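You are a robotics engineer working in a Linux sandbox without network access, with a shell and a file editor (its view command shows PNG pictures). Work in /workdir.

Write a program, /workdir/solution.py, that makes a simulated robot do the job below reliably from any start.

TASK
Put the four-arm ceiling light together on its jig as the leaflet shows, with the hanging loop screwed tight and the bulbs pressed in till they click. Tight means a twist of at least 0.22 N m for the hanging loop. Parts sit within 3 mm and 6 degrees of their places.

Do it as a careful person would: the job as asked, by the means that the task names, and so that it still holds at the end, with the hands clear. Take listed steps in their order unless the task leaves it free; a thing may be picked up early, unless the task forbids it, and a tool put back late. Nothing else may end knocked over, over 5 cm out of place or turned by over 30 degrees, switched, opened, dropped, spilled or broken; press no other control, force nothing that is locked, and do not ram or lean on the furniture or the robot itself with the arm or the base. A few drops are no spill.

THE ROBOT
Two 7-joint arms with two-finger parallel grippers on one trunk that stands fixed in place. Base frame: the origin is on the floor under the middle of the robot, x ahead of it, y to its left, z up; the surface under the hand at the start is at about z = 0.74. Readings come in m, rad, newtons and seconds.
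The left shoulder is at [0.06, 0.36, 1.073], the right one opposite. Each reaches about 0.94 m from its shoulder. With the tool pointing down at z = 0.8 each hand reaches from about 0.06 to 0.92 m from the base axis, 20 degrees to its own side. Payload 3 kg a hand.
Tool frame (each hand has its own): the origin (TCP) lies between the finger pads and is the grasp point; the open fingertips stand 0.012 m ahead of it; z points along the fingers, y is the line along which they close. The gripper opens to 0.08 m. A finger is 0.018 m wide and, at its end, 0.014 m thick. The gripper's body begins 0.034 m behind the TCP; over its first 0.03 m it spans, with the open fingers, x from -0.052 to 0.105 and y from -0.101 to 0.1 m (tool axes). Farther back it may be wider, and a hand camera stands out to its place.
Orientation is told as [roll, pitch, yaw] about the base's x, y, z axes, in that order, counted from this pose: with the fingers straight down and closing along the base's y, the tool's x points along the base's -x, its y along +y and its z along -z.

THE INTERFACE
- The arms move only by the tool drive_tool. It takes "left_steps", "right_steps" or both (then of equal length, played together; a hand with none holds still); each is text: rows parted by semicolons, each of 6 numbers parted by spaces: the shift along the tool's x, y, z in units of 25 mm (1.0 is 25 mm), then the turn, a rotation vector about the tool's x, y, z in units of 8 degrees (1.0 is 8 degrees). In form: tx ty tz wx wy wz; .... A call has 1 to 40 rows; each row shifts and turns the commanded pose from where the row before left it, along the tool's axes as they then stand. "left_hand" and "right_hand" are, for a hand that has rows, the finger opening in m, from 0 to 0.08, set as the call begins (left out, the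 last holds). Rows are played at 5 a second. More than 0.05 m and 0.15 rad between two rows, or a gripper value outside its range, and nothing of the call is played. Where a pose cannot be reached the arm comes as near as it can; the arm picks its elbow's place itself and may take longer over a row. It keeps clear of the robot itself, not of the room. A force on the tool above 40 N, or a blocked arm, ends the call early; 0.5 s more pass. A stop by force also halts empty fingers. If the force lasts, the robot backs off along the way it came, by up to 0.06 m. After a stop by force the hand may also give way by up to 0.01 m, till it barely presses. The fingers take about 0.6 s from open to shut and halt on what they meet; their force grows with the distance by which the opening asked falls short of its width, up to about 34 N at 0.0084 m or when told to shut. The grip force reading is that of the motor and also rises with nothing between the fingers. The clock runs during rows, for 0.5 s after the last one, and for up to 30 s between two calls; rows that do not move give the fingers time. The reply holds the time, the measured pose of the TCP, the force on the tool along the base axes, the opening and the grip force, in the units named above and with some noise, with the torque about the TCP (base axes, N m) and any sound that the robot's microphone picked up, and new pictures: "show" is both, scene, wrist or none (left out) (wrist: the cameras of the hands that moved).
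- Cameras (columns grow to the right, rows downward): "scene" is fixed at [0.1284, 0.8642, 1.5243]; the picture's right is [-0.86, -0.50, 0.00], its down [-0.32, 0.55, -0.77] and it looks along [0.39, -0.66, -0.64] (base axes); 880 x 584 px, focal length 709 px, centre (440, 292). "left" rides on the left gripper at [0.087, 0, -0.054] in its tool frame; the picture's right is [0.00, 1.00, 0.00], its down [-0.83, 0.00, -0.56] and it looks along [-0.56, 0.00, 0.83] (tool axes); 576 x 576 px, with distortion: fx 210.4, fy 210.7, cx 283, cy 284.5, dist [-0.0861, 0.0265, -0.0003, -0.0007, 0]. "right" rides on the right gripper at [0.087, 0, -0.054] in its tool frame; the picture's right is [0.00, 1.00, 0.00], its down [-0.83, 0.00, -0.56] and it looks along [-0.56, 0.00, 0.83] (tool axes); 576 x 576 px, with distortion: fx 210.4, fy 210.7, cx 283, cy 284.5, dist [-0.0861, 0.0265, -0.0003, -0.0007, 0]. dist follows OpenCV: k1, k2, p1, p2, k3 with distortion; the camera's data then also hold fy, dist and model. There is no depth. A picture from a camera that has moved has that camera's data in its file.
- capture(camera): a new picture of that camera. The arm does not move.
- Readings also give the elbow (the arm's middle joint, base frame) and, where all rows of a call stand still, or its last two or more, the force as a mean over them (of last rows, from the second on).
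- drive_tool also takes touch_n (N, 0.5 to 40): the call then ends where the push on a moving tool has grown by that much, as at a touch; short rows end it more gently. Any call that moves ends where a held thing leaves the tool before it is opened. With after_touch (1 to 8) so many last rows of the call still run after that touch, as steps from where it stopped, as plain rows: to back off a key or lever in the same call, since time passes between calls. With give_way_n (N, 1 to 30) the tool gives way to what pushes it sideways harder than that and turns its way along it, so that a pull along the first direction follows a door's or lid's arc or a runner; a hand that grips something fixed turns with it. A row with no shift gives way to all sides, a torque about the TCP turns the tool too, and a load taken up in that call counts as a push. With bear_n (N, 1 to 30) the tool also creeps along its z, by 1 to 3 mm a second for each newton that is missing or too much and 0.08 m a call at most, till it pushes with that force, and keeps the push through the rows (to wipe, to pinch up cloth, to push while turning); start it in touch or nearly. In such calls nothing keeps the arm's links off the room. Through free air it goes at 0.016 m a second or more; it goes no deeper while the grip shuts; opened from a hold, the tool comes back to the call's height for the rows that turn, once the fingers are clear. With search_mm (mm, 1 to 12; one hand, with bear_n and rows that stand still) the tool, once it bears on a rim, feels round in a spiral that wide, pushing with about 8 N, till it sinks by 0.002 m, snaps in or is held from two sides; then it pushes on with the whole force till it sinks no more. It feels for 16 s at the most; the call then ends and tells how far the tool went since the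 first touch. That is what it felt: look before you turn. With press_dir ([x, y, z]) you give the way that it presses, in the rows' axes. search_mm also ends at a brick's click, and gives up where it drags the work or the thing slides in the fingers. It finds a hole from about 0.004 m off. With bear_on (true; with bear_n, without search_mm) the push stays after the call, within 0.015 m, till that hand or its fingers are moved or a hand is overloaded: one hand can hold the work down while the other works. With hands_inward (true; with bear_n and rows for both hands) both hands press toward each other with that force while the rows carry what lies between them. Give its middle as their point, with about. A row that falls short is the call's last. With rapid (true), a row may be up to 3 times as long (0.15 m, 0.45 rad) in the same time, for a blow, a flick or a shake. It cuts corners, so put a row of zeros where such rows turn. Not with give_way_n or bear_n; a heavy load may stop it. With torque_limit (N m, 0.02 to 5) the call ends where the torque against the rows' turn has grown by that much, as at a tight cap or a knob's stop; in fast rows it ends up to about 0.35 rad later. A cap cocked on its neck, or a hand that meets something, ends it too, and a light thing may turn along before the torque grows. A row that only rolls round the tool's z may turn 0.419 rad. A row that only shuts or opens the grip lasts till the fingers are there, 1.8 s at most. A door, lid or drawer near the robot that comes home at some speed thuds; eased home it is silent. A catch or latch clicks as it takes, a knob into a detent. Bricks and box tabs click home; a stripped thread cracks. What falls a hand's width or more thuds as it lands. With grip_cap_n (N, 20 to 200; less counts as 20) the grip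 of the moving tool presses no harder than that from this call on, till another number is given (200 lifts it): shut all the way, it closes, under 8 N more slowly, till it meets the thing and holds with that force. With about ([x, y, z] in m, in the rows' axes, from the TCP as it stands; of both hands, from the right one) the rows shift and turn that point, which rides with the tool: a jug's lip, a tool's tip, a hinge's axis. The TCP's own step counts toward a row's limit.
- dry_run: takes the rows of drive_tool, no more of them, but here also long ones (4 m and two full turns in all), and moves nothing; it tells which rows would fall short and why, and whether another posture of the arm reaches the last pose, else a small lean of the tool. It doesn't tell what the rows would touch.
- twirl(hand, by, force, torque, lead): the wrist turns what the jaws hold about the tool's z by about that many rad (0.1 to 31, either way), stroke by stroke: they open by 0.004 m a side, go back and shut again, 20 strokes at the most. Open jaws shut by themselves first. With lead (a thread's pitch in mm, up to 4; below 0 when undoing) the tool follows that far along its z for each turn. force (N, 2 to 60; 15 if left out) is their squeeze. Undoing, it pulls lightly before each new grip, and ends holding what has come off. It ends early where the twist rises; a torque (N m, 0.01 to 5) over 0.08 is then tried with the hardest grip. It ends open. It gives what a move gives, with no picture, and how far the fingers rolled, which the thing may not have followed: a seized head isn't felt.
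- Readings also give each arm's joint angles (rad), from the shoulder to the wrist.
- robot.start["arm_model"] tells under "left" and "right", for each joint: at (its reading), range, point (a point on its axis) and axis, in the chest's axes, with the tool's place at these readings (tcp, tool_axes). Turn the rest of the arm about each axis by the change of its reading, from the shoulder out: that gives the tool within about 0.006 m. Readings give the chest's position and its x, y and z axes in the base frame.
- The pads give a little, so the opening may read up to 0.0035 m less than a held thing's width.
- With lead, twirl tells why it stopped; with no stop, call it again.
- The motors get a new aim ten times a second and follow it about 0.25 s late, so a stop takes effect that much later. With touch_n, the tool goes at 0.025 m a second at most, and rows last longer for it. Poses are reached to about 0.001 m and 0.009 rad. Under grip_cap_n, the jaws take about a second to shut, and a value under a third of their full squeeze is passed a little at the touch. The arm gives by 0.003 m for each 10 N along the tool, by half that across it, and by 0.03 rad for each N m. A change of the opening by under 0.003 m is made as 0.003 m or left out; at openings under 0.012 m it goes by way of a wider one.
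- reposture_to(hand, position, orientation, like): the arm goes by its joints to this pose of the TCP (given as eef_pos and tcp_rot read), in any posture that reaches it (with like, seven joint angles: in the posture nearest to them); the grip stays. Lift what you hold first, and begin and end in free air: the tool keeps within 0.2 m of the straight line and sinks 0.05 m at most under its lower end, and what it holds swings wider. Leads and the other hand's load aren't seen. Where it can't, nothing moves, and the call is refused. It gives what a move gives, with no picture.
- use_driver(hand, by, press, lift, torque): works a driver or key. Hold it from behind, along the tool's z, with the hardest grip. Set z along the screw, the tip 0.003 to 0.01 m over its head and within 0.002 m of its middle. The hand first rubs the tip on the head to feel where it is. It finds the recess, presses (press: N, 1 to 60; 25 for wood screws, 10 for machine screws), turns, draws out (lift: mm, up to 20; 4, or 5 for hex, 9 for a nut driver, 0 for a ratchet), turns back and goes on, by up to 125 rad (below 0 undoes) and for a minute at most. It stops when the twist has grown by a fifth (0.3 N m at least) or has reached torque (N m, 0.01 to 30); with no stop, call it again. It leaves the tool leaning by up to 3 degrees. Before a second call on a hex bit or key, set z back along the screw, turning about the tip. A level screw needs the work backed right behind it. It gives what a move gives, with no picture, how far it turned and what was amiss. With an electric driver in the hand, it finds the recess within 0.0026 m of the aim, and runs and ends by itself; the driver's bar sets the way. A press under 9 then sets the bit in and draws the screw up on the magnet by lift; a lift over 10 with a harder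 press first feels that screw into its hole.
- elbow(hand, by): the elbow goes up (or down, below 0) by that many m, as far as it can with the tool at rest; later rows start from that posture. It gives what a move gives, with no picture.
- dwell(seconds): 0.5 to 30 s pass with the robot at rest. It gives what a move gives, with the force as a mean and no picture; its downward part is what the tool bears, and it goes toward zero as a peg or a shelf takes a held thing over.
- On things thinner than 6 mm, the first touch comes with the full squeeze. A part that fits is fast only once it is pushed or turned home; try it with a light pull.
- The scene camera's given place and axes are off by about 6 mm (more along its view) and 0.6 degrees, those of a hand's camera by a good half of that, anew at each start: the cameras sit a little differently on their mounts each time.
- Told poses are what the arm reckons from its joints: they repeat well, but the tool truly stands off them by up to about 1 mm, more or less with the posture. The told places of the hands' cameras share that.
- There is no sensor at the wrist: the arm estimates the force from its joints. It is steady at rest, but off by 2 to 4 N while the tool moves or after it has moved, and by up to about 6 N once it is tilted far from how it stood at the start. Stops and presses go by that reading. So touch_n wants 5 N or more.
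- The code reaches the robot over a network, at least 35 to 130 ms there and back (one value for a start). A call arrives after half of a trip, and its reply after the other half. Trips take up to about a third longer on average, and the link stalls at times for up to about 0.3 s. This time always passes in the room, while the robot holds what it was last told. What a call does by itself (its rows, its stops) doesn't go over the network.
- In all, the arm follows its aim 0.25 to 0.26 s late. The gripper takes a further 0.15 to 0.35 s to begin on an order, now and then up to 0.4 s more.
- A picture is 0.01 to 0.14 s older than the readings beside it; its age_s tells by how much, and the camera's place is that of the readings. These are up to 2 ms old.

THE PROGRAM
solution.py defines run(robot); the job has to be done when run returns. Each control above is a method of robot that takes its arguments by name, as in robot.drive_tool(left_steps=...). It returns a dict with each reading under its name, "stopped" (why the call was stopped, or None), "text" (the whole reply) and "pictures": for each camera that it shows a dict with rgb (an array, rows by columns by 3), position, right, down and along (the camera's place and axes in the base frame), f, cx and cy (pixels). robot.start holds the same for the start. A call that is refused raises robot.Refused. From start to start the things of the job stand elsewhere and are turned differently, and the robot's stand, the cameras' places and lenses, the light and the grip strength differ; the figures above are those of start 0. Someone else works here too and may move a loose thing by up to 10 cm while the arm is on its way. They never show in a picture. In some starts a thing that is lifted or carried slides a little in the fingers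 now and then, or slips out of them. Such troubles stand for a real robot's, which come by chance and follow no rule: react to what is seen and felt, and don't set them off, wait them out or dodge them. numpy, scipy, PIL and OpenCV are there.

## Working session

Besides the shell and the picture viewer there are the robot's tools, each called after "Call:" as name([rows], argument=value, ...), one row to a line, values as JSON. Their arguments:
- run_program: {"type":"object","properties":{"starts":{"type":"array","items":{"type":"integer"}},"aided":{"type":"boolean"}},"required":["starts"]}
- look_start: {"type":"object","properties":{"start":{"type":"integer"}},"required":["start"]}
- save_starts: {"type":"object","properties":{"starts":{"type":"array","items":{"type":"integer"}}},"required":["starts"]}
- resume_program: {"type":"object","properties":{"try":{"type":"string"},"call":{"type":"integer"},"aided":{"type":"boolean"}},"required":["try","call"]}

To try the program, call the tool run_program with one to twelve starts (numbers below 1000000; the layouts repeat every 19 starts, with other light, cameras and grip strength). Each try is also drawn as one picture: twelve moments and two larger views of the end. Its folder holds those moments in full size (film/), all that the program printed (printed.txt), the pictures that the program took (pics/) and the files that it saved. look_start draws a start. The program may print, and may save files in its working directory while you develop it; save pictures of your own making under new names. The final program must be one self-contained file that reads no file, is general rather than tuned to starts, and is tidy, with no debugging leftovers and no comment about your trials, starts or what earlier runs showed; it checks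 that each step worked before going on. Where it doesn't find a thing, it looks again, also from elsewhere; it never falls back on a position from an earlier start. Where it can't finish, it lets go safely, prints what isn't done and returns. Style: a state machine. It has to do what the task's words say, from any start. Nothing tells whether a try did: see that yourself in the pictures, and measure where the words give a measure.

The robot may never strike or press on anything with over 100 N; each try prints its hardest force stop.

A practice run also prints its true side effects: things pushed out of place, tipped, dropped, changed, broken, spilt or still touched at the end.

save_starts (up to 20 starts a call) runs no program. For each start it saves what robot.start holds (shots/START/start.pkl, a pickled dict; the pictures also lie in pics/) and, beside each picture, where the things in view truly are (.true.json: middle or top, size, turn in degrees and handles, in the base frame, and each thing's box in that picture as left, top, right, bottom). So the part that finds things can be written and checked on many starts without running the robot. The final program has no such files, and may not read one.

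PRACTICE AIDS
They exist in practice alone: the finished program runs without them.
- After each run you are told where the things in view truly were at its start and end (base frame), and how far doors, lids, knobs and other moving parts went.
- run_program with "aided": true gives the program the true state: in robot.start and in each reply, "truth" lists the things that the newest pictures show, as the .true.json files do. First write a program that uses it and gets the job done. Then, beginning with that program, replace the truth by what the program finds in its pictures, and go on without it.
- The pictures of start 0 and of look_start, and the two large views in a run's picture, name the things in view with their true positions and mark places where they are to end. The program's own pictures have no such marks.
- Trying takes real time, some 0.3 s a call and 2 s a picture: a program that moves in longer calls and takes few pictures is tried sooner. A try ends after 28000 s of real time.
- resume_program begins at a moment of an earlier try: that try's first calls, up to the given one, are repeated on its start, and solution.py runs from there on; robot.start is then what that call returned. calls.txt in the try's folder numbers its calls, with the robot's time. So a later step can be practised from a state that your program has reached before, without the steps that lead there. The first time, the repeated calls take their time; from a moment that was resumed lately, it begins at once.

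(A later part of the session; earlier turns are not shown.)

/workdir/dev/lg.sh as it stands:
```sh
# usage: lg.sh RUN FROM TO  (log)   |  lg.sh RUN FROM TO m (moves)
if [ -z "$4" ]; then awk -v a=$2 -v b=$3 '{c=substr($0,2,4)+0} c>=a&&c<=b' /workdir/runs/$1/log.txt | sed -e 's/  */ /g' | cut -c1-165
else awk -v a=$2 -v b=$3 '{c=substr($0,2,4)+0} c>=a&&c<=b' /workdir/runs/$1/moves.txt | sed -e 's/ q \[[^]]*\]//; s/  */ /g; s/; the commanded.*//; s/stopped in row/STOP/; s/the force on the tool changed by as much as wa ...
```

Call:
run_program(starts=[139,140,141,142,143,144,145,147,148,149,150,151], aided=true)

```text
start 139: the program ran to its end; ended at 1683 s after 558 calls; force stops 0; side effects: none; picture: runs/052_start139/film.png
truly, at the start (base frame, m): light arm middle [0.533, 0.514, 0.777], turned -33.0 degrees; glass dish middle [0.587, -0.252, 0.747], turned -112.0 degrees; candle tube middle [0.562, -0.126, 0.76], turned -157.0 degrees; light arm middle [0.46, 0.17, 0.777], turned 79.0 degrees; glass dish middle [0.353, -0.092, 0.747], turned -128.0 degrees; candle tube middle [0.843, -0.135, 0.76], turned 46.0 degrees; light arm middle [0.662, 0.358, 0.777], turned 167.0 degrees; glass dish middle [0.686, -0.067, 0.747], turned 99.0 degrees; candle tube middle [0.706, -0.293, 0.76], turned 115.0 degrees; light arm middle [0.539, 0.622, 0.777], turned -27.0 degrees; glass dish middle [0.925, -0.224, 0.747], turned -165.0 degrees; candle tube middle [0.509, -0.194, 0.76], turned 125.0 degrees; brass column middle [0.748, 0.562, 0.783], turned -47.0 degrees; candle bulb middle [0.652, 0.085, 0.752], turned 24.0 degrees; candle bulb middle [0.616, -0.026, 0.752], turned 3.0 degrees; candle bulb middle [0.386, 0.106, 0.752],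 turned 105.0 degrees
truly, at the end (base frame, m): light arm middle [0.6, 0.13, 0.812], turned -135.0 degrees; glass dish middle [0.569, 0.263, 0.811], turned 113.0 degrees; candle tube middle [0.732, 0.099, 0.829], turned 53.0 degrees; light arm middle [0.6, 0.231, 0.812], turned 134.0 degrees; glass dish middle [0.57, 0.1, 0.811], turned -143.0 degrees; candle tube middle [0.732, 0.261, 0.829], turned 30.0 degrees; light arm middle [0.701, 0.23, 0.812], turned 45.0 degrees; glass dish middle [0.731, 0.098, 0.811], turned 145.0 degrees; candle tube middle [0.57, 0.263, 0.829], turned -155.0 degrees; light arm middle [0.7, 0.13, 0.812], turned -45.0 degrees; glass dish middle [0.733, 0.261, 0.811], turned 45.0 degrees; candle tube middle [0.57, 0.099, 0.829], turned 51.0 degrees; brass column middle [0.65, 0.18, 0.841], turned 171.0 degrees; candle bulb middle [0.731, 0.099, 0.868], turned -120.0 degrees; candle bulb middle [0.569, 0.099, 0.868], turned -76.0 degrees; candle bulb middle [0.57, 0.262, 0.868], turned 45.0 degrees
The light is put together.

start 140: the program ran to its end; ended at 1863 s after 611 calls; force stops 0; side effects: none; picture: runs/052_start140/film.png
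truly, at the start (base frame, m): light arm middle [0.879, 0.335, 0.777], turned -29.0 degrees; glass dish middle [0.601, -0.169, 0.747], turned 112.0 degrees; candle tube middle [0.604, -0.241, 0.76], turned 82.0 degrees; light arm middle [0.664, 0.167, 0.777], turned -30.0 degrees; glass dish middle [0.566, -0.386, 0.747], turned 66.0 degrees; candle tube middle [0.817, -0.349, 0.76], turned 35.0 degrees; light arm middle [0.499, 0.055, 0.777], turned 27.0 degrees; glass dish middle [0.646, 0.057, 0.747], turned 130.0 degrees; candle tube middle [0.726, -0.2, 0.76], turned 8.0 degrees; light arm middle [0.485, 0.242, 0.777], turned 68.0 degrees; glass dish middle [0.4, -0.107, 0.747], turned 125.0 degrees; candle tube middle [0.541, -0.058, 0.76], turned -111.0 degrees; brass column middle [0.702, 0.43, 0.783], turned -99.0 degrees; candle bulb middle [0.38, -0.275, 0.752], turned -62.0 degrees; candle bulb middle [0.901, -0.431, 0.752], turned 13.0 degrees; candle bulb middle [0.641, -0.5, 0.752], turned -2.0 degrees
truly, at the end (base frame, m): light arm middle [0.6, -0.07, 0.812], turned -135.0 degrees; glass dish middle [0.732, -0.101, 0.811], turned 23.0 degrees; candle tube middle [0.57, 0.061, 0.829], turned -172.0 degrees; light arm middle [0.7, 0.03, 0.812], turned 45.0 degrees; glass dish middle [0.569, -0.1, 0.811], turned -8.0 degrees; candle tube middle [0.569, -0.101, 0.829], turned -160.0 degrees; light arm middle [0.6, 0.03, 0.812], turned 135.0 degrees; glass dish middle [0.733, 0.06, 0.811], turned -76.0 degrees; candle tube middle [0.732, 0.06, 0.829], turned -22.0 degrees; light arm middle [0.7, -0.07, 0.812], turned -45.0 degrees; glass dish middle [0.57, 0.062, 0.811], turned -175.0 degrees; candle tube middle [0.732, -0.1, 0.829], turned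 145.0 degrees; brass column middle [0.65, -0.021, 0.841], turned -131.0 degrees; candle bulb middle [0.569, -0.101, 0.868], turned -75.0 degrees; candle bulb middle [0.732, 0.061, 0.868], turned 120.0 degrees; candle bulb middle [0.732, -0.101, 0.868], turned -120.0 degrees
The light is put together.

start 141: the program ran to its end; ended at 2211 s after 688 calls; force stops 0; side effects: none; picture: runs/052_start141/film.png
truly, at the start (base frame, m): light arm middle [0.612, 0.243, 0.777], turned -22.0 degrees; glass dish middle [0.583, -0.095, 0.747], turned -5.0 degrees; candle tube middle [0.645, -0.025, 0.76], turned 150.0 degrees; light arm middle [0.782, 0.289, 0.777], turned -138.0 degrees; glass dish middle [0.665, -0.413, 0.747], turned 91.0 degrees; candle tube middle [0.587, -0.415, 0.76], turned 19.0 degrees; light arm middle [0.617, 0.367, 0.777], turned -119.0 degrees; glass dish middle [0.77, -0.054, 0.747], turned 99.0 degrees; candle tube middle [0.777, 0.114, 0.76], turned -104.0 degrees; light arm middle [0.558, 0.026, 0.777], turned 117.0 degrees; glass dish middle [0.65, -0.187, 0.747], turned -85.0 degrees; candle tube middle [0.747, -0.252, 0.76], turned -82.0 degrees; brass column middle [0.924, 0.409, 0.783], turned -39.0 degrees; candle bulb middle [0.492, -0.233, 0.752], turned -71.0 degrees; candle bulb middle [0.892, -0.385, 0.752], turned 103.0 degrees; candle bulb middle [0.815, -0.267, 0.752], turned 56.0 degrees
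truly, at the end (base frame, m): light arm middle [0.8, -0.021, 0.812], turned -46.0 degrees; glass dish middle [0.832, 0.111, 0.811], turned -64.0 degrees; candle tube middle [0.669, 0.111, 0.829], turned -45.0 degrees; light arm middle [0.8, 0.08, 0.812], turned 45.0 degrees; glass dish middle [0.67, 0.112, 0.811], turned 31.0 degrees; candle tube middle [0.669, -0.052, 0.829], turned -56.0 degrees; light arm middle [0.7, -0.02, 0.812], turned -135.0 degrees; glass dish middle [0.67, -0.051, 0.811], turned -50.0 degrees; candle tube middle [0.831, 0.112, 0.829], turned -148.0 degrees; light arm middle [0.7, 0.08, 0.812], turned 135.0 degrees; glass dish middle [0.831, -0.052, 0.811], turned 124.0 degrees; candle tube middle [0.831, -0.052, 0.829], turned 115.0 degrees; brass column middle [0.75, 0.03, 0.841], turned -102.0 degrees; candle bulb middle [0.669, 0.111, 0.868], turned 59.0 degrees; candle bulb middle [0.831, 0.111, 0.868], turned 90.0 degrees; candle bulb middle [0.83, -0.052, 0.868], turned -135.0 degrees
The light is put together.

start 142: the program ran to its end; ended at 1830 s after 600 calls; force stops 0; side effects: none; picture: runs/052_start142/film.png
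truly, at the start (base frame, m): light arm middle [0.401, 0.179, 0.777], turned 161.0 degrees; glass dish middle [0.598, -0.28, 0.747], turned 137.0 degrees; candle tube middle [0.756, -0.129, 0.76], turned 24.0 degrees; light arm middle [0.564, 0.296, 0.777], turned 63.0 degrees; glass dish middle [0.884, -0.317, 0.747], turned -174.0 degrees; candle tube middle [0.598, 0.069, 0.76], turned -78.0 degrees; light arm middle [0.646, 0.255, 0.777], turned 76.0 degrees; glass dish middle [0.699, -0.253, 0.747], turned 83.0 degrees; candle tube middle [0.515, 0.091, 0.76], turned 142.0 degrees; light arm middle [0.849, 0.313, 0.777], turned 20.0 degrees; glass dish middle [0.412, -0.222, 0.747], turned -146.0 degrees; candle tube middle [0.467, -0.051, 0.76], turned -28.0 degrees; brass column middle [0.668, 0.077, 0.783], turned 86.0 degrees; candle bulb middle [0.812, -0.317, 0.752], turned -26.0 degrees; candle bulb middle [0.62, -0.383, 0.752], turned 153.0 degrees; candle bulb middle [0.486, -0.408, 0.752], turned 18.0 degrees
truly, at the end (base frame, m): light arm middle [0.7, -0.07, 0.812], turned -45.0 degrees; glass dish middle [0.57, -0.102, 0.811], turned 33.0 degrees; candle tube middle [0.732, 0.061, 0.829], turned -128.0 degrees; light arm middle [0.701, 0.03, 0.812], turned 44.0 degrees; glass dish middle [0.731, 0.06, 0.811], turned 140.0 degrees; candle tube middle [0.731, -0.1, 0.829], turned 43.0 degrees; light arm middle [0.6, 0.031, 0.812], turned 134.0 degrees; glass dish middle [0.732, -0.1, 0.811], turned 84.0 degrees; candle tube middle [0.57, -0.101, 0.829], turned -97.0 degrees; light arm middle [0.6, -0.07, 0.812], turned -134.0 degrees; glass dish middle [0.569, 0.063, 0.811], turned -72.0 degrees; candle tube middle [0.57, 0.062, 0.829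], turned -178.0 degrees; brass column middle [0.65, -0.019, 0.841], turned 83.0 degrees; candle bulb middle [0.57, 0.062, 0.868], turned 45.0 degrees; candle bulb middle [0.732, 0.061, 0.868], turned 76.0 degrees; candle bulb middle [0.57, -0.102, 0.868], turned -75.0 degrees
The hanging loop slipped out of the fingers.
The light is put together.

start 143: the program ran to its end; ended at 1997 s after 635 calls; force stops 0; side effects: none; picture: runs/052_start143/film.png
truly, at the start (base frame, m): light arm middle [0.715, 0.354, 0.777], turned -177.0 degrees; glass dish middle [0.599, -0.037, 0.747], turned -167.0 degrees; candle tube middle [0.771, -0.274, 0.76], turned 55.0 degrees; light arm middle [0.6, 0.06, 0.777], turned -12.0 degrees; glass dish middle [0.932, -0.382, 0.747], turned 28.0 degrees; candle tube middle [0.598, -0.337, 0.76], turned 125.0 degrees; light arm middle [0.778, 0.135, 0.777], turned 91.0 degrees; glass dish middle [0.511, -0.521, 0.747], turned -35.0 degrees; candle tube middle [0.662, -0.243, 0.76], turned 55.0 degrees; light arm middle [0.696, 0.206, 0.777], turned 88.0 degrees; glass dish middle [0.518, -0.163, 0.747], turned 73.0 degrees; candle tube middle [0.595, -0.172, 0.76], turned -89.0 degrees; brass column middle [0.575, 0.276, 0.783], turned 6.0 degrees; candle bulb middle [0.494, -0.265, 0.752], turned -54.0 degrees; candle bulb middle [0.535, -0.394, 0.752], turned 161.0 degrees; candle bulb middle [0.585, -0.267, 0.752], turned -136.0 degrees
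truly, at the end (base frame, m): light arm middle [0.75, -0.121, 0.812], turned -45.0 degrees; glass dish middle [0.781, -0.152, 0.811], turned -77.0 degrees; candle tube middle [0.62, -0.15, 0.829], turned -167.0 degrees; light arm middle [0.751, -0.02, 0.812], turned 44.0 degrees; glass dish middle [0.783, 0.011, 0.811], turned 97.0 degrees; candle tube middle [0.618, 0.01, 0.829], turned 157.0 degrees; light arm middle [0.65, -0.12, 0.812], turned -135.0 degrees; glass dish middle [0.619, 0.011, 0.811], turned 72.0 degrees; candle tube middle [0.781, -0.152, 0.829], turned -110.0 degrees; light arm middle [0.65, -0.02, 0.812], turned 135.0 degrees; glass dish middle [0.619, -0.152, 0.811], turned -136.0 degrees; candle tube middle [0.782, 0.011, 0.829], turned -120.0 degrees; brass column middle [0.7, -0.07, 0.841], turned -86.0 degrees; candle bulb middle [0.781, -0.152, 0.868], turned -138.0 degrees; candle bulb middle [0.619, -0.151, 0.868], turned -78.0 degrees; candle bulb middle [0.782, 0.01, 0.868], turned 89.0 degrees
The arm slipped out of the fingers.
The light is put together.

start 144: the program ran to its end; ended at 2356 s after 778 calls; force stops 0; side effects: none; picture: runs/052_start144/film.png
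truly, at the start (base frame, m): light arm middle [0.738, 0.386, 0.777], turned -128.0 degrees; glass dish middle [0.522, 0.085, 0.747], turned -65.0 degrees; candle tube middle [0.563, -0.34, 0.76], turned -67.0 degrees; light arm middle [0.471, 0.187, 0.777], turned -15.0 degrees; glass dish middle [0.631, -0.202, 0.747], turned 159.0 degrees; candle tube middle [0.734, -0.19, 0.76], turned -66.0 degrees; light arm middle [0.638, 0.41, 0.777], turned -85.0 degrees; glass dish middle [0.538, -0.06, 0.747], turned -12.0 degrees; candle tube middle [0.622, -0.334, 0.76], turned 75.0 degrees; light arm middle [0.946, 0.213, 0.777], turned 178.0 degrees; glass dish middle [0.642, -0.103, 0.747], turned 170.0 degrees; candle tube middle [0.511, -0.364, 0.76], turned -78.0 degrees; brass column middle [0.657, 0.228, 0.783], turned 64.0 degrees; candle bulb middle [0.447, -0.139, 0.752], turned 175.0 degrees; candle bulb middle [0.555, -0.187, 0.752], turned 6.0 degrees; candle bulb middle [0.659, -0.483, 0.752], turned -133.0 degrees
truly, at the end (base frame, m): light arm middle [0.7, 0.03, 0.812], turned 44.0 degrees; glass dish middle [0.57, 0.062, 0.811], turned 40.0 degrees; candle tube middle [0.732, 0.061, 0.829], turned -110.0 degrees; light arm middle [0.7, -0.07, 0.812], turned -45.0 degrees; glass dish middle [0.569, -0.101, 0.811], turned -125.0 degrees; candle tube middle [0.569, -0.101, 0.829], turned 11.0 degrees; light arm middle [0.6, -0.07, 0.812], turned -135.0 degrees; glass dish middle [0.732, -0.101, 0.811], turned 152.0 degrees; candle tube middle [0.57, 0.062, 0.829], turned 61.0 degrees; light arm middle [0.6, 0.03, 0.812], turned 134.0 degrees; glass dish middle [0.733, 0.061, 0.811], turned -116.0 degrees; candle tube middle [0.731, -0.102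, 0.829], turned 28.0 degrees; brass column middle [0.65, -0.02, 0.841], turned 51.0 degrees; candle bulb middle [0.57, 0.062, 0.868], turned 45.0 degrees; candle bulb middle [0.569, -0.101, 0.868], turned -75.0 degrees; candle bulb middle [0.732, 0.061, 0.868], turned -149.0 degrees
The light is put together.

start 145: the program ran to its end; ended at 1927 s after 629 calls; force stops 0; side effects: none; picture: runs/052_start145/film.png
truly, at the start (base frame, m): light arm middle [0.543, 0.133, 0.777], turned -101.0 degrees; glass dish middle [0.741, 0.004, 0.747], turned 75.0 degrees; candle tube middle [0.538, -0.079, 0.76], turned 67.0 degrees; light arm middle [0.468, -0.006, 0.777], turned 65.0 degrees; glass dish middle [0.461, -0.159, 0.747], turned 68.0 degrees; candle tube middle [0.599, -0.233, 0.76], turned 130.0 degrees; light arm middle [0.714, 0.277, 0.777], turned 52.0 degrees; glass dish middle [0.713, -0.152, 0.747], turned 7.0 degrees; candle tube middle [0.645, -0.332, 0.76], turned -95.0 degrees; light arm middle [0.602, 0.331, 0.777], turned 133.0 degrees; glass dish middle [0.844, -0.468, 0.747], turned 123.0 degrees; candle tube middle [0.584, -0.309, 0.76], turned 88.0 degrees; brass column middle [0.738, 0.44, 0.783], turned -35.0 degrees; candle bulb middle [0.515, -0.248, 0.752], turned -58.0 degrees; candle bulb middle [0.503, -0.364, 0.752], turned -45.0 degrees; candle bulb middle [0.842, -0.332, 0.752], turned -27.0 degrees
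truly, at the end (base frame, m): light arm middle [0.7, -0.071, 0.812], turned -46.0 degrees; glass dish middle [0.731, -0.102, 0.811], turned 89.0 degrees; candle tube middle [0.731, 0.061, 0.829], turned -142.0 degrees; light arm middle [0.6, 0.03, 0.812], turned 135.0 degrees; glass dish middle [0.57, 0.062, 0.811], turned 111.0 degrees; candle tube middle [0.57, 0.061, 0.829], turned 130.0 degrees; light arm middle [0.6, -0.07, 0.812], turned -135.0 degrees; glass dish middle [0.731, 0.062, 0.811], turned -104.0 degrees; candle tube middle [0.731, -0.102, 0.829], turned -110.0 degrees; light arm middle [0.7, 0.03, 0.812], turned 46.0 degrees; glass dish middle [0.57, -0.101, 0.811], turned -71.0 degrees; candle tube middle [0.57, -0.101, 0.829], turned 13.0 degrees; brass column middle [0.65, -0.02, 0.841], turned -65.0 degrees; candle bulb middle [0.731, -0.102, 0.868], turned -122.0 degrees; candle bulb middle [0.569, 0.061, 0.868], turned 45.0 degrees; candle bulb middle [0.73, 0.062, 0.868], turned 90.0 degrees
The dish slipped out of the fingers.
The light is put together.

start 147: the program ran to its end; ended at 2176 s after 693 calls; force stops 0; side effects: none; picture: runs/052_start147/film.png
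truly, at the start (base frame, m): light arm middle [0.713, 0.201, 0.777], turned -160.0 degrees; glass dish middle [0.518, -0.173, 0.747], turned -158.0 degrees; candle tube middle [0.525, -0.044, 0.76], turned 58.0 degrees; light arm middle [0.492, 0.097, 0.777], turned 31.0 degrees; glass dish middle [0.358, -0.226, 0.747], turned -93.0 degrees; candle tube middle [0.765, -0.016, 0.76], turned 176.0 degrees; light arm middle [0.669, 0.279, 0.777], turned 165.0 degrees; glass dish middle [0.856, -0.29, 0.747], turned -179.0 degrees; candle tube middle [0.734, -0.498, 0.76], turned 77.0 degrees; light arm middle [0.461, 0.319, 0.777], turned -120.0 degrees; glass dish middle [0.707, -0.212, 0.747], turned -73.0 degrees; candle tube middle [0.593, 0.042, 0.76], turned 74.0 degrees; brass column middle [0.609, 0.366, 0.783], turned -86.0 degrees; candle bulb middle [0.736, -0.134, 0.752], turned 49.0 degrees; candle bulb middle [0.723, -0.418, 0.752], turned -113.0 degrees; candle bulb middle [0.521, -0.317, 0.752], turned -167.0 degrees
truly, at the end (base frame, m): light arm middle [0.6, 0.08, 0.812], turned 136.0 degrees; glass dish middle [0.731, 0.11, 0.811], turned -68.0 degrees; candle tube middle [0.731, -0.052, 0.829], turned -136.0 degrees; light arm middle [0.7, 0.08, 0.812], turned 45.0 degrees; glass dish middle [0.569, 0.111, 0.811], turned 14.0 degrees; candle tube middle [0.731, 0.11, 0.829], turned -169.0 degrees; light arm middle [0.7, -0.02, 0.812], turned -45.0 degrees; glass dish middle [0.569, -0.051, 0.811], turned -150.0 degrees; candle tube middle [0.569, 0.11, 0.829], turned 139.0 degrees; light arm middle [0.6, -0.02, 0.812], turned -135.0 degrees; glass dish middle [0.731, -0.051, 0.811], turned 122.0 degrees; candle tube middle [0.568,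 -0.051, 0.829], turned 149.0 degrees; brass column middle [0.65, 0.03, 0.841], turned -177.0 degrees; candle bulb middle [0.569, 0.11, 0.868], turned -168.0 degrees; candle bulb middle [0.731, 0.111, 0.868], turned 103.0 degrees; candle bulb middle [0.569, -0.05, 0.868], turned -75.0 degrees
The hanging loop slipped out of the fingers.
The arm slipped out of the fingers.
The light is put together.

start 148: the program ran to its end; ended at 1829 s after 600 calls; force stops 0; side effects: none; picture: runs/052_start148/film.png
truly, at the start (base frame, m): light arm middle [0.663, 0.366, 0.777], turned -23.0 degrees; glass dish middle [0.598, 0.115, 0.747], turned -149.0 degrees; candle tube middle [0.644, -0.003, 0.76], turned -65.0 degrees; light arm middle [0.492, 0.397, 0.777], turned 58.0 degrees; glass dish middle [0.736, -0.143, 0.747], turned -79.0 degrees; candle tube middle [0.49, 0.058, 0.76], turned 32.0 degrees; light arm middle [0.525, 0.574, 0.777], turned -3.0 degrees; glass dish middle [0.798, 0.099, 0.747], turned -176.0 degrees; candle tube middle [0.852, -0.177, 0.76], turned 108.0 degrees; light arm middle [0.79, 0.339, 0.777], turned -61.0 degrees; glass dish middle [0.542, -0.067, 0.747], turned -177.0 degrees; candle tube middle [0.566, -0.242, 0.76], turned -178.0 degrees; brass column middle [0.767, 0.545, 0.783], turned 89.0 degrees; candle bulb middle [0.772, 0.007, 0.752], turned -163.0 degrees; candle bulb middle [0.874, -0.361, 0.752], turned 113.0 degrees; candle bulb middle [0.496, -0.163, 0.752], turned -135.0 degrees
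truly, at the end (base frame, m): light arm middle [0.75, 0.08, 0.812], turned -45.0 degrees; glass dish middle [0.619, 0.211, 0.811], turned -14.0 degrees; candle tube middle [0.618, 0.211, 0.829], turned 175.0 degrees; light arm middle [0.65, 0.18, 0.812], turned 135.0 degrees; glass dish middle [0.781, 0.049, 0.811], turned 146.0 degrees; candle tube middle [0.619, 0.049, 0.829], turned 18.0 degrees; light arm middle [0.75, 0.18, 0.812], turned 45.0 degrees; glass dish middle [0.62, 0.048, 0.811], turned 2.0 degrees; candle tube middle [0.781, 0.212, 0.829], turned 48.0 degrees; light arm middle [0.65, 0.08, 0.812], turned -135.0 degrees; glass dish middle [0.781, 0.211, 0.811], turned 10.0 degrees; candle tube middle [0.78, 0.049, 0.829], turned -29.0 degrees; brass column middle [0.7, 0.131, 0.841], turned 51.0 degrees; candle bulb middle [0.78, 0.049, 0.868], turned -124.0 degrees; candle bulb middle [0.781, 0.212, 0.868], turned 90.0 degrees; candle bulb middle [0.619, 0.049, 0.868], turned -75.0 degrees
The light is put together.

start 149: the program ran to its end; ended at 2233 s after 730 calls; force stops 0; side effects: none; picture: runs/052_start149/film.png
truly, at the start (base frame, m): light arm middle [0.63, 0.423, 0.777], turned -11.0 degrees; glass dish middle [0.595, -0.261, 0.747], turned -116.0 degrees; candle tube middle [0.558, -0.118, 0.76], turned -156.0 degrees; light arm middle [0.526, 0.346, 0.777], turned -7.0 degrees; glass dish middle [0.589, -0.369, 0.747], turned -58.0 degrees; candle tube middle [0.577, 0.048, 0.76], turned -82.0 degrees; light arm middle [0.805, 0.332, 0.777], turned -175.0 degrees; glass dish middle [0.74, -0.082, 0.747], turned -53.0 degrees; candle tube middle [0.933, -0.314, 0.76], turned -167.0 degrees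; light arm middle [0.756, 0.195, 0.777], turned 107.0 degrees; glass dish middle [0.802, -0.2, 0.747], turned -85.0 degrees; candle tube middle [0.481, -0.334, 0.76], turned -144.0 degrees; brass column middle [0.352, 0.186, 0.783], turned -82.0 degrees; candle bulb middle [0.695, -0.393, 0.752], turned -99.0 degrees; candle bulb middle [0.638, -0.146, 0.752], turned -69.0 degrees; candle bulb middle [0.548, -0.059, 0.752], turned -101.0 degrees
truly, at the end (base frame, m): light arm middle [0.7, 0.131, 0.812], turned 45.0 degrees; glass dish middle [0.731, 0.0, 0.811], turned -25.0 degrees; candle tube middle [0.731, -0.001, 0.829], turned 25.0 degrees; light arm middle [0.6, 0.031, 0.812], turned -136.0 degrees; glass dish middle [0.732, 0.161, 0.811], turned 2.0 degrees; candle tube middle [0.569, 0.162, 0.829], turned 68.0 degrees; light arm middle [0.6, 0.13, 0.812], turned 135.0 degrees; glass dish middle [0.569, 0.162, 0.811], turned -95.0 degrees; candle tube middle [0.732, 0.162, 0.829], turned -16.0 degrees; light arm middle [0.7, 0.03, 0.812], turned -45.0 degrees; glass dish middle [0.569, 0.0, 0.811], turned -87.0 degrees; candle tube middle [0.569, 0.0, 0.829], turned 141.0 degrees; brass column middle [0.65, 0.081, 0.841], turned 105.0 degrees; candle bulb middle [0.731, 0.162, 0.868], turned 90.0 degrees; candle bulb middle [0.568, 0.161, 0.868], turned 45.0 degrees; candle bulb middle [0.568, 0.0, 0.868], turned -76.0 degrees
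The arm slipped out of the fingers.
The hanging loop slipped out of the fingers.
The hanging loop is not seen on its seat.
The light is put together.

start 150: the program ran to its end; ended at 2388 s after 755 calls; force stops 0; side effects: none; picture: runs/052_start150/film.png
truly, at the start (base frame, m): light arm middle [0.877, 0.443, 0.777], turned 174.0 degrees; glass dish middle [0.552, 0.037, 0.747], turned 57.0 degrees; candle tube middle [0.498, 0.306, 0.76], turned -173.0 degrees; light arm middle [0.636, 0.266, 0.777], turned -68.0 degrees; glass dish middle [0.938, -0.278, 0.747], turned -35.0 degrees; candle tube middle [0.474, -0.001, 0.76], turned 121.0 degrees; light arm middle [0.75, 0.408, 0.777], turned 121.0 degrees; glass dish middle [0.663, -0.122, 0.747], turned 109.0 degrees; candle tube middle [0.69, 0.023, 0.76], turned -106.0 degrees; light arm middle [0.574, 0.501, 0.777], turned -169.0 degrees; glass dish middle [0.569, -0.355, 0.747], turned -170.0 degrees; candle tube middle [0.671, -0.044, 0.76], turned 66.0 degrees; brass column middle [0.861, 0.539, 0.783], turned -142.0 degrees; candle bulb middle [0.468, -0.161, 0.752], turned -9.0 degrees; candle bulb middle [0.666, -0.316, 0.752], turned 8.0 degrees; candle bulb middle [0.858, -0.194, 0.752], turned -55.0 degrees
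truly, at the end (base frame, m): light arm middle [0.75, 0.08, 0.812], turned -45.0 degrees; glass dish middle [0.618, 0.05, 0.811], turned 102.0 degrees; candle tube middle [0.782, 0.05, 0.829], turned 67.0 degrees; light arm middle [0.649, 0.08, 0.812], turned -135.0 degrees; glass dish middle [0.782, 0.049, 0.811], turned 41.0 degrees; candle tube middle [0.617, 0.211, 0.829], turned -103.0 degrees; light arm middle [0.75, 0.18, 0.812], turned 45.0 degrees; glass dish middle [0.782, 0.211, 0.811], turned -131.0 degrees; candle tube middle [0.782, 0.211, 0.829], turned -136.0 degrees; light arm middle [0.649, 0.18, 0.812], turned 136.0 degrees; glass dish middle [0.617, 0.211, 0.811], turned -78.0 degrees; candle tube middle [0.618, 0.05, 0.829], turned 80.0 degrees; brass column middle [0.7, 0.13, 0.841], turned -97.0 degrees; candle bulb middle [0.618, 0.21, 0.868], turned 58.0 degrees; candle bulb middle [0.618, 0.049, 0.868], turned -74.0 degrees; candle bulb middle [0.782, 0.049, 0.868], turned -121.0 degrees
The arm slipped out of the fingers.
The arm slipped out of the fingers.
The hanging loop slipped out of the fingers.
The light is put together.

start 151: the program ran to its end; ended at 2004 s after 635 calls; force stops 0; side effects: none; picture: runs/052_start151/film.png
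truly, at the start (base frame, m): light arm middle [0.452, 0.146, 0.777], turned 102.0 degrees; glass dish middle [0.706, -0.123, 0.747], turned -158.0 degrees; candle tube middle [0.649, -0.353, 0.76], turned -115.0 degrees; light arm middle [0.578, 0.076, 0.777], turned -82.0 degrees; glass dish middle [0.935, -0.25, 0.747], turned -120.0 degrees; candle tube middle [0.489, 0.015, 0.76], turned 23.0 degrees; light arm middle [0.734, 0.168, 0.777], turned 4.0 degrees; glass dish middle [0.516, -0.062, 0.747], turned -137.0 degrees; candle tube middle [0.626, -0.119, 0.76], turned 101.0 degrees; light arm middle [0.584, 0.238, 0.777], turned 51.0 degrees; glass dish middle [0.44, -0.231, 0.747], turned -134.0 degrees; candle tube middle [0.622, -0.285, 0.76], turned -45.0 degrees; brass column middle [0.853, 0.401, 0.783], turned -48.0 degrees; candle bulb middle [0.725, -0.415, 0.752], turned 99.0 degrees; candle bulb middle [0.802, -0.18, 0.752], turned 35.0 degrees; candle bulb middle [0.754, -0.278, 0.752], turned 1.0 degrees
truly, at the end (base frame, m): light arm middle [0.65, 0.08, 0.812], turned 135.0 degrees; glass dish middle [0.782, -0.051, 0.811], turned 82.0 degrees; candle tube middle [0.781, -0.051, 0.829], turned 94.0 degrees; light arm middle [0.75, -0.02, 0.812], turned -45.0 degrees; glass dish middle [0.781, 0.111, 0.811], turned -29.0 degrees; candle tube middle [0.619, -0.052, 0.829], turned -35.0 degrees; light arm middle [0.65, -0.02, 0.812], turned -135.0 degrees; glass dish middle [0.619, 0.111, 0.811], turned -106.0 degrees; candle tube middle [0.781, 0.111, 0.829], turned 89.0 degrees; light arm middle [0.75, 0.08, 0.812], turned 46.0 degrees; glass dish middle [0.619, -0.05, 0.811], turned 123.0 degrees; candle tube middle [0.619, 0.111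, 0.829], turned 1.0 degrees; brass column middle [0.701, 0.03, 0.841], turned -123.0 degrees; candle bulb middle [0.781, -0.051, 0.868], turned -135.0 degrees; candle bulb middle [0.781, 0.112, 0.868], turned 105.0 degrees; candle bulb middle [0.619, -0.051, 0.868], turned -90.0 degrees
The light is put together.
```

```bash
cd /workdir; python dev/acc2.py 052; for d in runs/052_*; do echo $d $(grep -c "\] TRUE_UP" $d/log.txt) $(grep "NOTE creep" $d/log.txt | sed 's/.*by \([-0-9.]*\).*/\1/' | tr '\n' ' ') '|' $(grep "NOTE askew" $d/log.txt | head -1 | sed 's/.*| //') '=>' $(grep "NOTE askew" $d/log.txt | tail -1 | sed 's/.*| //'); done; python dev/sum.py 052 | cut -c1-200 | head -70
```

```text
052 139 |  0  0  0  0 |  0  0  0  0 |  0  0  0  0 |  0  0  0  0 |  0  0  0  0 |  0  0  0 -1 | dish [ 1.9  0.8  1.7  1.7]
052 140 |  0  0  0  0 |  0  0  0  0 |  0 -1  0 -1 |  0 -1  0 -1 |  0 -1  0  0 |  0  0  0  0 | dish [ 1.4  0.8  2.1  1.5]
052 141 |  0  0  0  0 |  0  0  0  0 | -1 -1  0 -1 | -1 -1  0 -1 | -1 -1  0 -1 |  0 -1  0  0 | dish [ 1.4  0.8  0.8  1.5]
052 142 |  0  0  0  0 |  0  0  0  0 | -1  0  0 -1 | -1  0  0 -1 | -1  0  0 -1 |  1  0 -1 -1 | dish [ 1.5  1.5  1.4  1.7]
052 143 |  0  0  0  0 |  0  0  0  0 | -1  0 -1 -1 | -1  0 -1 -1 | -1  0 -1 -1 |  0  0 -1  0 | dish [ 0.8  0.8  1.7  0.4]
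052 144 |  0  0  0  0 |  0  0  0  0 | -1 -1  0 -1 | -1 -1  0 -1 | -1 -1  0 -1 |  0  0 -1 -1 | dish [ 0.4  0.8  1.7  1.5]
052 145 |  0  0 -1  0 |  0  0 -1  0 |  0 -1 -1  0 |  0 -1 -1  0 |  0 -1 -1  0 |  0 -1  1  0 | dish [ 1.4  0.8  0.8  1.5]
052 147 |  0  0  0  0 |  0  0  0  0 |  0 -1  0 -1 |  0 -1  0 -1 |  0 -1  0 -1 |  0  0  0  1 | dish [ 0.4  0.4  1.4  0.4]
052 148 |  0  0  0  0 |  0  0  0  0 | -1 -1  0  0 | -1  0  0  0 | -1 -1  0  0 |  0  0  0  0 | dish [ 1.5  0.4  0.4  0.4]
052 149 | -1  0  0  0 | -1  0  0  0 | -1  0  0 -1 | -1  0  0 -1 | -1  0  0 -1 | -1  0  0  0 | dish [ 1.4  1.4  0.8  0.8]
052 150 |  0  0  0  0 |  0  0  0  0 |  0 -1  0  0 |  0 -1  0 -1 |  0 -1  0 -1 |  0  0  0  1 | dish [ 1.5  0.8  0.8  1.7]
052 151 |  0  0  0  0 |  0  0  0  0 | -1 -1  0  0 | -1 -1  0 -1 | -1  0  0 -1 |  0  0  1  0 | dish [ 1.4  0.8  0.4  0.4]
runs/052_start139 0 | 45:-1.2,-1.1,-0.6 135:-1.5,-1.5,-1.2 -135:0.1,0.6,0.6 -45:-0.3,0.3,0.5 => 45:-1.2,-1.1,-0.6 135:-1.5,-1.5,-1.2 -135:0.1,0.6,0.6 -45:-0.3,0.3,0.5
runs/052_start140 2 1.0 1.0 | 45:-1.4,-0.7,0.0 135:-2.0,-0.5,-0.8 -135:-0.5,-0.2,0.6 -45:-0.5,-0.4,-1.7 => 45:-1.3,-0.8,0.1 135:-1.0,0.4,0.1 -135:-0.4,-0.4,0.4 -45:0.6,0.6,-0.7
runs/052_start141 3 1.4 0.3 1.2 | 45:-1.9,-1.3,-1.3 135:-1.8,-0.5,-1.0 -135:-1.3,-0.8,-1.3 -45:-0.5,-0.7,-0.5 => 45:-0.1,0.5,0.3 135:-1.0,0.1,-0.6 -135:0.4,0.7,0.1 -45:-0.5,-0.6,-0.6
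runs/052_start142 1 1.8 | 45:-0.8,-1.2,-1.2 135:-1.2,-1.6,-1.0 -135:-1.8,-2.4,-1.7 -45:0.7,0.3,0.4 => 45:-0.8,-0.9,-1.0 135:-1.2,-1.4,-0.9 -135:1.0,0.5,1.0 -45:0.9,0.4,0.6
runs/052_start143 1 1.9 | 45:-1.4,-0.8,-1.0 135:-2.3,-1.2,-1.5 -135:-0.2,-0.3,-0.5 -45:-1.3,-1.1,-0.4 => 45:-1.2,-0.6,-0.9 135:0.7,1.4,0.4 -135:0.0,-0.1,-0.6 -45:-1.2,-1.1,-0.4
runs/052_start144 5 1.4 1.1 0.4 0.3 -0.2 | 45:-2.8,-1.0,0.2 135:-1.4,-1.3,-0.7 -135:-3.0,-1.8,-1.6 -45:-1.7,-0.2,-0.4 => 45:-1.0,1.1,1.3 135:-1.0,-1.0,-0.2 -135:-1.8,-0.4,-0.3 -45:-0.4,0.4,0.3
runs/052_start145 2 1.5 1.4 | 45:-1.7,-1.6,-1.1 135:-1.7,-1.2,-1.3 -135:-2.0,-1.5,-1.4 -45:-0.8,-0.7,-1.1 => 45:0.4,0.6,0.8 135:-1.5,-1.0,-1.1 -135:-0.1,0.3,-0.0 -45:-0.7,-0.7,-0.8
runs/052_start147 1 2.4 | 45:-1.0,-0.8,-0.6 135:-2.4,-1.8,-1.8 -135:-0.6,-0.6,-0.2 -45:-0.6,-0.3,-0.8 => 45:-0.7,-0.6,-0.4 135:-0.3,0.4,0.8 -135:-0.8,-1.1,-0.6 -45:-0.6,-0.4,-0.8
runs/052_start148 2 1.3 1.3 | 45:-1.9,-1.1,-1.1 135:0.2,0.3,-0.3 -135:-0.7,-1.6,-0.4 -45:-0.4,-0.9,-0.3 => 45:-0.8,0.2,0.1 135:0.2,0.1,-0.5 -135:0.8,-0.2,0.8 -45:-0.3,-0.8,-0.3
runs/052_start149 2 2.2 1.2 | 45:-1.8,-1.4,-0.6 135:-2.7,-2.6,-2.1 -135:-1.3,-0.4,-0.8 -45:0.5,0.3,0.3 => 45:-0.6,-0.3,-0.2 135:-0.2,-0.2,0.2 -135:-1.2,-0.3,-0.7 -45:0.5,0.4,0.1
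runs/052_start150 1 1.1 | 45:-0.5,-1.5,-0.6 135:-1.2,-0.9,-1.0 -135:-1.3,-1.1,-0.6 -45:0.3,0.7,-0.1 => 45:-0.4,-1.2,-0.3 135:1.1,1.4,0.9 -135:-1.0,-0.9,-0.5 -45:0.2,0.8,-0.1
runs/052_start151 4 2.0 1.3 1.4 1.5 | 45:-1.6,-1.8,-0.9 135:-2.4,-1.7,-1.1 -135:-3.1,-2.2,-2.0 -45:2.0,1.2,0.4 => 45:0.3,0.1,0.7 135:-0.1,0.4,0.7 -135:-0.8,0.0,0.1 -45:0.5,-0.3,-0.9
== 052_start139 23 moves 4 aside 4 snaps [ 558   1683] END real 1352 cpu 127 mem 303
   > left LOOP [611 267 747] cost 10 DRAG z [0.0, 0.0, -1.0] by [ 0. 60]
     67 searc SEARCH
     73 searc found LOOP [593 326 747] 0.61
   > left BULB [ 479 -120 752] cost 1.0 along 29 pitch 45 yaw -150 -> SEAT [730 262 839]
     550 inspe askew 1.6 [] | 45:-1.2,-1.1,-0.6 135:-1.5,-1.5,-1.2 -135:0.1,0.6,0.6 -45:-0.3,0.3,0.5
     558 finis askew 3.0 [] | 45:-1.2,-1.1,-0.6 135:-1.5,-1.5,-1.2 -135:0.1,0.6,0.6 -45:-0.3,0.3,0.5
== 052_start140 23 moves 5 aside 4 snaps [ 611   1863] END real 1489 cpu 152 mem 303
   > right DISH [646 56 747] cost 4.8 along 0 aside 26 pitch 12 yaw 60 -> ASIDE [380 280 740]
     63 searc SEARCH
     69 searc found DISH [641 115 747] 0.68 ERR [1.3 0.1 0. ] tilt 0.0/0
   > right BULB [ 901 -431 752] cost 3.7 along 28 skew 25 pitch 35 yaw -217 -> ASIDE [ 629 -280 753]
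     524 set_d support BULB [ 600 -279 752] 0.29 ERR [-0.1 -1.4 0.3] tilt 93/94
     524 searc SEARCH
     531 searc found BULB [ 601 -278 751] 0.7 ERR [ 0.8 0.6 -0.1] tilt 94/94
   > right BULB [ 601 -278 751] cost 2.9 along 29 pitch 45 yaw -152 -> SEAT [732 61 839]
     566 inspe askew 1.6 [(array([570, 61]), array([-0.8, -0.8, 0. ])), (array([ 731 , -102]), array([0.6, 0.6, 0. ]))] | 45:-1.4,-0.7,0.0 135:-2
     566 true_ askew 1.6 [(array([570, 61]), array([-0.8, -0.8, 0. ])), (array([ 731 , -102]), array([0.6, 0.6, 0. ]))] | 45:-1.4,-0.7,0.0 135:-2
     572 true_ creep by 1.0 aim-tool [ 0.5 -0.1] F [ 1.6 -0.1 0.1]
     584 inspe askew 1.6 [(array([ 731 , -102]), array([0.6, 0.6, 0. ]))] | 45:-1.3,-0.7,0.0 135:-1.0,0.1,-0.1 -135:-0.4,-0.4,0.3 -45:-0.4,-0.4,-
     584 true_ askew 1.6 [(array([ 731 , -102]), array([0.6, 0.6, 0. ]))] | 45:-1.3,-0.7,0.0 135:-1.0,0.1,-0.1 -135:-0.4,-0.4,0.3 -45:-0.4,-0.4,-
     592 true_ creep by 1.0 aim-tool [-0. 0.5] F [-3. -3.2 1.9]
     604 inspe askew 1.6 [] | 45:-1.3,-0.8,0.1 135:-1.0,0.4,0.1 -135:-0.4,-0.4,0.4 -45:0.6,0.6,-0.7
     611 finis askew 3.0 [] | 45:-1.3,-0.8,0.1 135:-1.0,0.4,0.1 -135:-0.4,-0.4,0.4 -45:0.6,0.6,-0.7
== 052_start141 25 moves 7 aside 4 snaps [ 688   2211] END real 1631 cpu 155 mem 299
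   > right ARM [611 243 777] cost 1.8 along 66 pitch -20 yaw 60 -> SEAT [830 -51 775 ]
     157 appro support TUBE [559 160 760] None ERR [-0.2 -0.5 0.5] tilt 0.0/0
   > left BULB [ 617 -198 752] cost 1.5 along 29 pitch 45 yaw -202 -> SEAT [831 111 839]
     620 inspe askew 1.6 [(array([831, 109]), array([-1. , 1.1, 0. ])), (array([669, 111]), array([-0.8, -0.8, 0. ]))] | 45:-1.9,-1.3,-1.3 135:-1
     620 true_ askew 1.6 [(array([831, 109]), array([-1. , 1.1, 0. ])), (array([669, 111]), array([-0.8, -0.8, 0. ]))] | 45:-1.9,-1.3,-1.3 135:-1
     628 true_ creep by 1.4 aim-tool [0.5 0.5] F [ 3.7 -3.8 0.2]
     640 inspe askew 1.6 [(array([669, 111]), array([-0.8, -0.8, 0. ]))] | 45:-0.2,0.4,0.2 135:-1.9,-0.5,-1.0 -135:-1.3,-0.8,-1.2 -45:-0.6,-0.7,-
     640 true_ askew 1.6 [(array([669, 111]), array([-0.8, -0.8, 0. ]))] | 45:-0.2,0.4,0.2 135:-1.9,-0.5,-1.0 -135:-1.3,-0.8,-1.2 -45:-0.6,-0.7,-
     649 true_ creep by 0.3 aim-tool [ 0.1 -0.4] F [1.8 0.6 1. ]
     661 inspe askew 1.6 [(array([668, -49]), array([ 0.8, -0.8, 0. ]))] | 45:-0.3,0.3,0.2 135:-1.2,0.3,-0.4 -135:-1.4,-0.8,-1.1 -45:-0.4,-0.6,-0
     661 true_ askew 1.6 [(array([668, -49]), array([ 0.8, -0.8, 0. ]))] | 45:-0.3,0.3,0.2 135:-1.2,0.3,-0.4 -135:-1.4,-0.8,-1.1 -45:-0.4,-0.6,-0
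     669 true_ creep by 1.2 aim-tool [ 0.7 -0.3] F [-1.3 0.2 3.7]
     681 inspe askew 1.6 [] | 45:-0.1,0.5,0.3 135:-1.0,0.1,-0.6 -135:0.4,0.7,0.1 -45:-0.5,-0.6,-0.6
     688 finis askew 3.0 [] | 45:-0.1,0.5,0.3 135:-1.0,0.1,-0.6 -135:0.4,0.7,0.1 -45:-0.5,-0.6,-0.6
== 052_start142 24 moves 6 aside 4 snaps [ 600   1830] END real 1485 cpu 139 mem 299
   > left LOOP [733 189 747] cost 1.5 along 8 pitch 0 yaw -6 -> ASIDE [751 239 752]
     194 searc SEARCH
     200 searc found LOOP [741 264 747] 0.68
   > right BULB [ 488 -409 752] cost 0.7 along 29 pitch 35 yaw -57 -> SEAT [ 569 -101 839]
     446 inser hold True sup 0.34 moved [ 0.1 -0.3 0.4] [0.1 0.7 0. ] ERR [ 0.1 0.7 -1. ] tilt 0.5/2
     449 inser hold True sup 0.33 moved [-0.1 -0.3 0.4] [-0.1 0. 0. ] ERR [-0.1 0.4 -1.5] tilt 0.3/1
   > left BULB [ 502 -299 752] cost 0.6 along 29 pitch 45 yaw -179 -> SEAT [732 61 839]
     572 inspe askew 1.6 [(array([569, 61]), array([-0.9, -0.9, 0. ])), (array([ 568, -100 ]), array([ 1.4, -1.4, 0. ]))] | 45:-0.8,-1.2,-1.2 135
     572 true_ askew 1.6 [(array([569, 61]), array([-0.9, -0.9, 0. ])), (array([ 568, -100 ]), array([ 1.4, -1.4, 0. ]))] | 45:-0.8,-1.2,-1.2 135
     580 true_ creep by 1.8 aim-tool [-0.2 -0.1] F [-0.8 3. 1.4]
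     593 inspe askew 1.6 [] | 45:-0.8,-0.9,-1.0 135:-1.2,-1.4,-0.9 -135:1.0,0.5,1.0 -45:0.9,0.4,0.6
     600 finis askew 3.0 [] | 45:-0.8,-0.9,-1.0 135:-1.2,-1.4,-0.9 -135:1.0,0.5,1.0 -45:0.9,0.4,0.6
== 052_start143 25 moves 6 aside 4 snaps [ 635   1997] END real 1574 cpu 147 mem 302
   > left ARM [715 352 777] cost 0.9 along 66 pitch -20 yaw 60 -> SEAT [782 11 775 ]
     133 carry ! ['stopped in row 18 (left hand): the held thing left the tool
     142 searc found ARM [770 249 777] 0.75 ERR [-0.4 -0.1 0.5] tilt 0.0/0 dyaw 0.4
   > right TUBE [ 598 -337 760] cost 0.5 along 34 pitch 20 yaw 60 -> SEAT [619 11 808 ]
     413 appro support BULB [ 585 -266 752] None ERR [1.4 0.1 0.5] tilt 93/94
   > left BULB [ 461 -319 752] cost 0.6 along 29 pitch 45 yaw 60 -> SEAT [782 11 839]
     607 inspe askew 1.6 [(array([620, 11]), array([-1.2, -1.2, 0. ]))] | 45:-1.4,-0.8,-1.0 135:-2.3,-1.2,-1.5 -135:-0.2,-0.3,-0.5 -45:-1.3,-1.1,
     607 true_ askew 1.6 [(array([620, 11]), array([-1.2, -1.2, 0. ]))] | 45:-1.4,-0.8,-1.0 135:-2.3,-1.2,-1.5 -135:-0.2,-0.3,-0.5 -45:-1.3,-1.1,
     615 true_ creep by 1.9 aim-tool [ 0.2 -0.4] F [ 0.9 2. -0.2]
     627 inspe askew 1.6 [] | 45:-1.2,-0.6,-0.9 135:0.7,1.4,0.4 -135:0.0,-0.1,-0.6 -45:-1.2,-1.1,-0.4
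     635 finis askew 3.0 [] | 45:-1.2,-0.6,-0.9 135:0.7,1.4,0.4 -135:0.0,-0.1,-0.6 -45:-1.2,-1.1,-0.4
== 052_start144 29 moves 8 aside 4 snaps [ 778   2356] END real 1765 cpu 193 mem 302
   > right TUBE [ 563 -340 760] cost 1.0 along 34 pitch -20 yaw -180 -> SEAT [569 61 808 ]
     391 searc SEARCH
     397 searc found TUBE [ 582 -252 760] 0.72 ERR [ 1.2 -0.3 0.5] tilt 0.0/0
   > left BULB [402 -58 752] cost 0.3 along 29 pitch 45 yaw -168 -> SEAT [569 61 839]
     546 choos CHOOSE
```

```bash
cd /workdir; grep -n "PRINT" runs/052_start149/log.txt; c=$(grep "not seen on its seat" runs/052_start149/log.txt | cut -c2-5); sh dev/lg.sh 052_start149 $((c-14)) $((c+30)) | grep -v settle | head -60; for d in runs/052_*; do grep -h "NOTE tight" $d/log.txt; done
```

```text
120:[ 111    403] PRINT The arm slipped out of the fingers.
256:[ 218    749] PRINT The hanging loop slipped out of the fingers.
300:[ 255    848] PRINT The hanging loop is not seen on its seat.
844:[ 730   2233] PRINT The light is put together.
[ 241 818] support LOOP [740. 439.2 747.4] 0.63 
[ 241 818] GRASP
[ 243 823] lower gap 0.7 xy [0.4 0.3] F [ 1.1 -0.5 2.9] 
[ 244 824] grip w 19.9
[ 245 826] CARRY
[ 247 837] INSERT
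[ 248 838] hold True sup 0.62 moved [-0.5 0.5 -0.8] [0. 1.1 0. ] 
[ 248 838] seat sup 0.63 moved [-0. -0.3 0.1] [ 0. 0. -0.] [650.4 80. 890.6]
[ 249 840] lower gap 0.4 xy [-0.1 0.9] F [ 0.2 -0.8 1.6] 
[ 250 841] hold True sup 0.65 moved [-0.1 0.5 -0.2] [ 1. -0.3 0.4] 
[ 250 841] seat sup 0.59 moved [-0. -0.7 0.3] [0. 0. 0.] [650.4 79.7 890.8]
[ 251 843] lower gap -0.4 xy [-0.2 0.1] F [0.5 0.1 2.2] 
[ 252 845] lower gap 5.7 xy [ 0.3 -0.1] F [0.7 0.3 2.8] stop
[ 252 845] RELEASE
[ 255 848] seat sup 0.60 moved [-0.2 -0.2 0.2] [0. 0. 0.] [650.2 80.1 890.7]
[ 255 848] support LOOP [650.2 80.1 914.6] 0.16 
[ 255 848] PRINT The hanging loop is not seen on its seat.
[ 255 848] SEARCH
[ 261 868] support ARM [599.9 30.4 812.4] 0.67 ERR [-0.1 -0.6 0.4] tilt 0.3/0 dyaw 0.5
[ 261 868] support ARM [700.7 130.6 812.4] 0.68 ERR [ 0.7 -0.4 0.4] tilt 0.2/0 dyaw 0.2
[ 261 868] support ARM [599.7 130.4 811.8] 0.7 ERR [-0.4 -0.6 -0.2] tilt 0.1/0 dyaw -0.6
[ 261 868] support TUBE [480.7 238.8 760.6] 0.69 ERR [ 0.7 -0.2 0.5] tilt 0.0/0
[ 261 868] support ARM [700.5 29.3 811.6] 0.68 ERR [ 0.5 -0.8 -0.4] tilt 0.5/0 dyaw 0.3
[ 261 868] support COLUMN [650.4 80.6 841.5] 0.67 ERR [ 0.4 -0.4 0.5] tilt 0.2/0
[ 261 868] support LOOP [650.2 80.1 914.6] 0.14 
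[ 261 868] NOTE found LOOP [679. -11.6 748.1] 0.55 
[ 261 868] missing {} cal 2 cpu 4.6
[ 261 868] CHOOSE
[ 261 868] MOVE left LOOP [679. -11.6 748.1] cost 12.3 DRAG z [0.0, -0.37, -0.93] by [-15.5 -58. ] cpu 5.7
[ 261 868] APPROACH
[ 264 891] support LOOP [678.4 -11.2 747.9] 0.56 
[ 264 891] DRAG
[ 266 895] lower gap 13.1 xy [-0.2 1.1] F [1.6 2.4 1.5] stop
[ 269 903] SEARCH
[ 275 922] support ARM [599.8 30.4 812.4] 0.68 ERR [-0.3 -0.6 0.4] tilt 0.3/0 dyaw 0.6
[ 275 922] support ARM [700.6 130.3 812.4] 0.68 ERR [ 0.7 -0.6 0.4] tilt 0.2/0 dyaw 0.5
[ 275 922] support ARM [599.8 131. 811.8] 0.64 ERR [-0.2 0. -0.2] tilt 0.1/0 dyaw 0.2
[ 275 922] support BULB [ 637.1 -145.8 752.4] 0.57 ERR [0. 0.8 0.5] tilt 94.2/94
[ 275 922] support TUBE [ 558.3 -118. 760.6] 0.71 ERR [ 0.3 -0. 0.5] tilt 0.0/0
[ 275 922] support ARM [700.6 29.7 811.6] 0.64 ERR [ 0.6 -0.3 -0.4] tilt 0.5/0 dyaw 0.4
[ 275 922] support COLUMN [650.5 80.5 841.5] 0.65 ERR [ 0.5 -0.5 0.5] tilt 0.2/0
[ 275 922] NOTE found LOOP [666.4 -65.2 747.9] 0.59 
[ 275 922] missing {} cal 2 cpu 3.1
[ 275 922] CHOOSE
[ 275 922] MOVE left LOOP [666.4 -65.2 747.9] cost 1.6 along 8 aside 0 skew 0 pitch 20 open 35 yaw -99 -> ASIDE [ 380. -136.7 752.7] cpu 0.5
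[ 275 922] APPROACH
[ 277 935] support LOOP [666.7 -65.4 747.6] 0.61 
[ 277 935] support BULB [ 637.2 -146.2 752.5] 0.55 ERR [0.1 0.5 0.6] tilt 95.9/94
[ 277 935] GRASP
[ 279 940] lower gap 0.8 xy [ 0.2 -0.1] F [-0.7 1.8 0.5] 
[ 280 942] grip w 19.9
[ 281 943] CARRY
[ 282 952] SET_DOWN
[ 285 956] lower gap 4.4 xy [ 0.2 -0.4] F [-1.4 1.3 1.2] stop
[ 250    755]   NOTE tight True idle 0.01
[ 264    806]   NOTE tight True idle 0.1
[ 312    985]   NOTE tight True idle 0.12
[ 305    962]   NOTE tight True idle 0.02
[ 319   1007]   NOTE tight True idle -0.05
[ 308    945]   NOTE tight True idle 0.03
[ 292    908]   NOTE tight True idle -0.1
[ 398   1293]   NOTE tight True idle 0.21
[ 284    869]   NOTE tight True idle 0.18
[ 386   1181]   NOTE tight True idle 0.03
[ 408   1357]   NOTE tight False idle -0.05
[ 422   1379]   NOTE tight True idle 0.02
[ 240    778]   NOTE tight True idle 0.01
```

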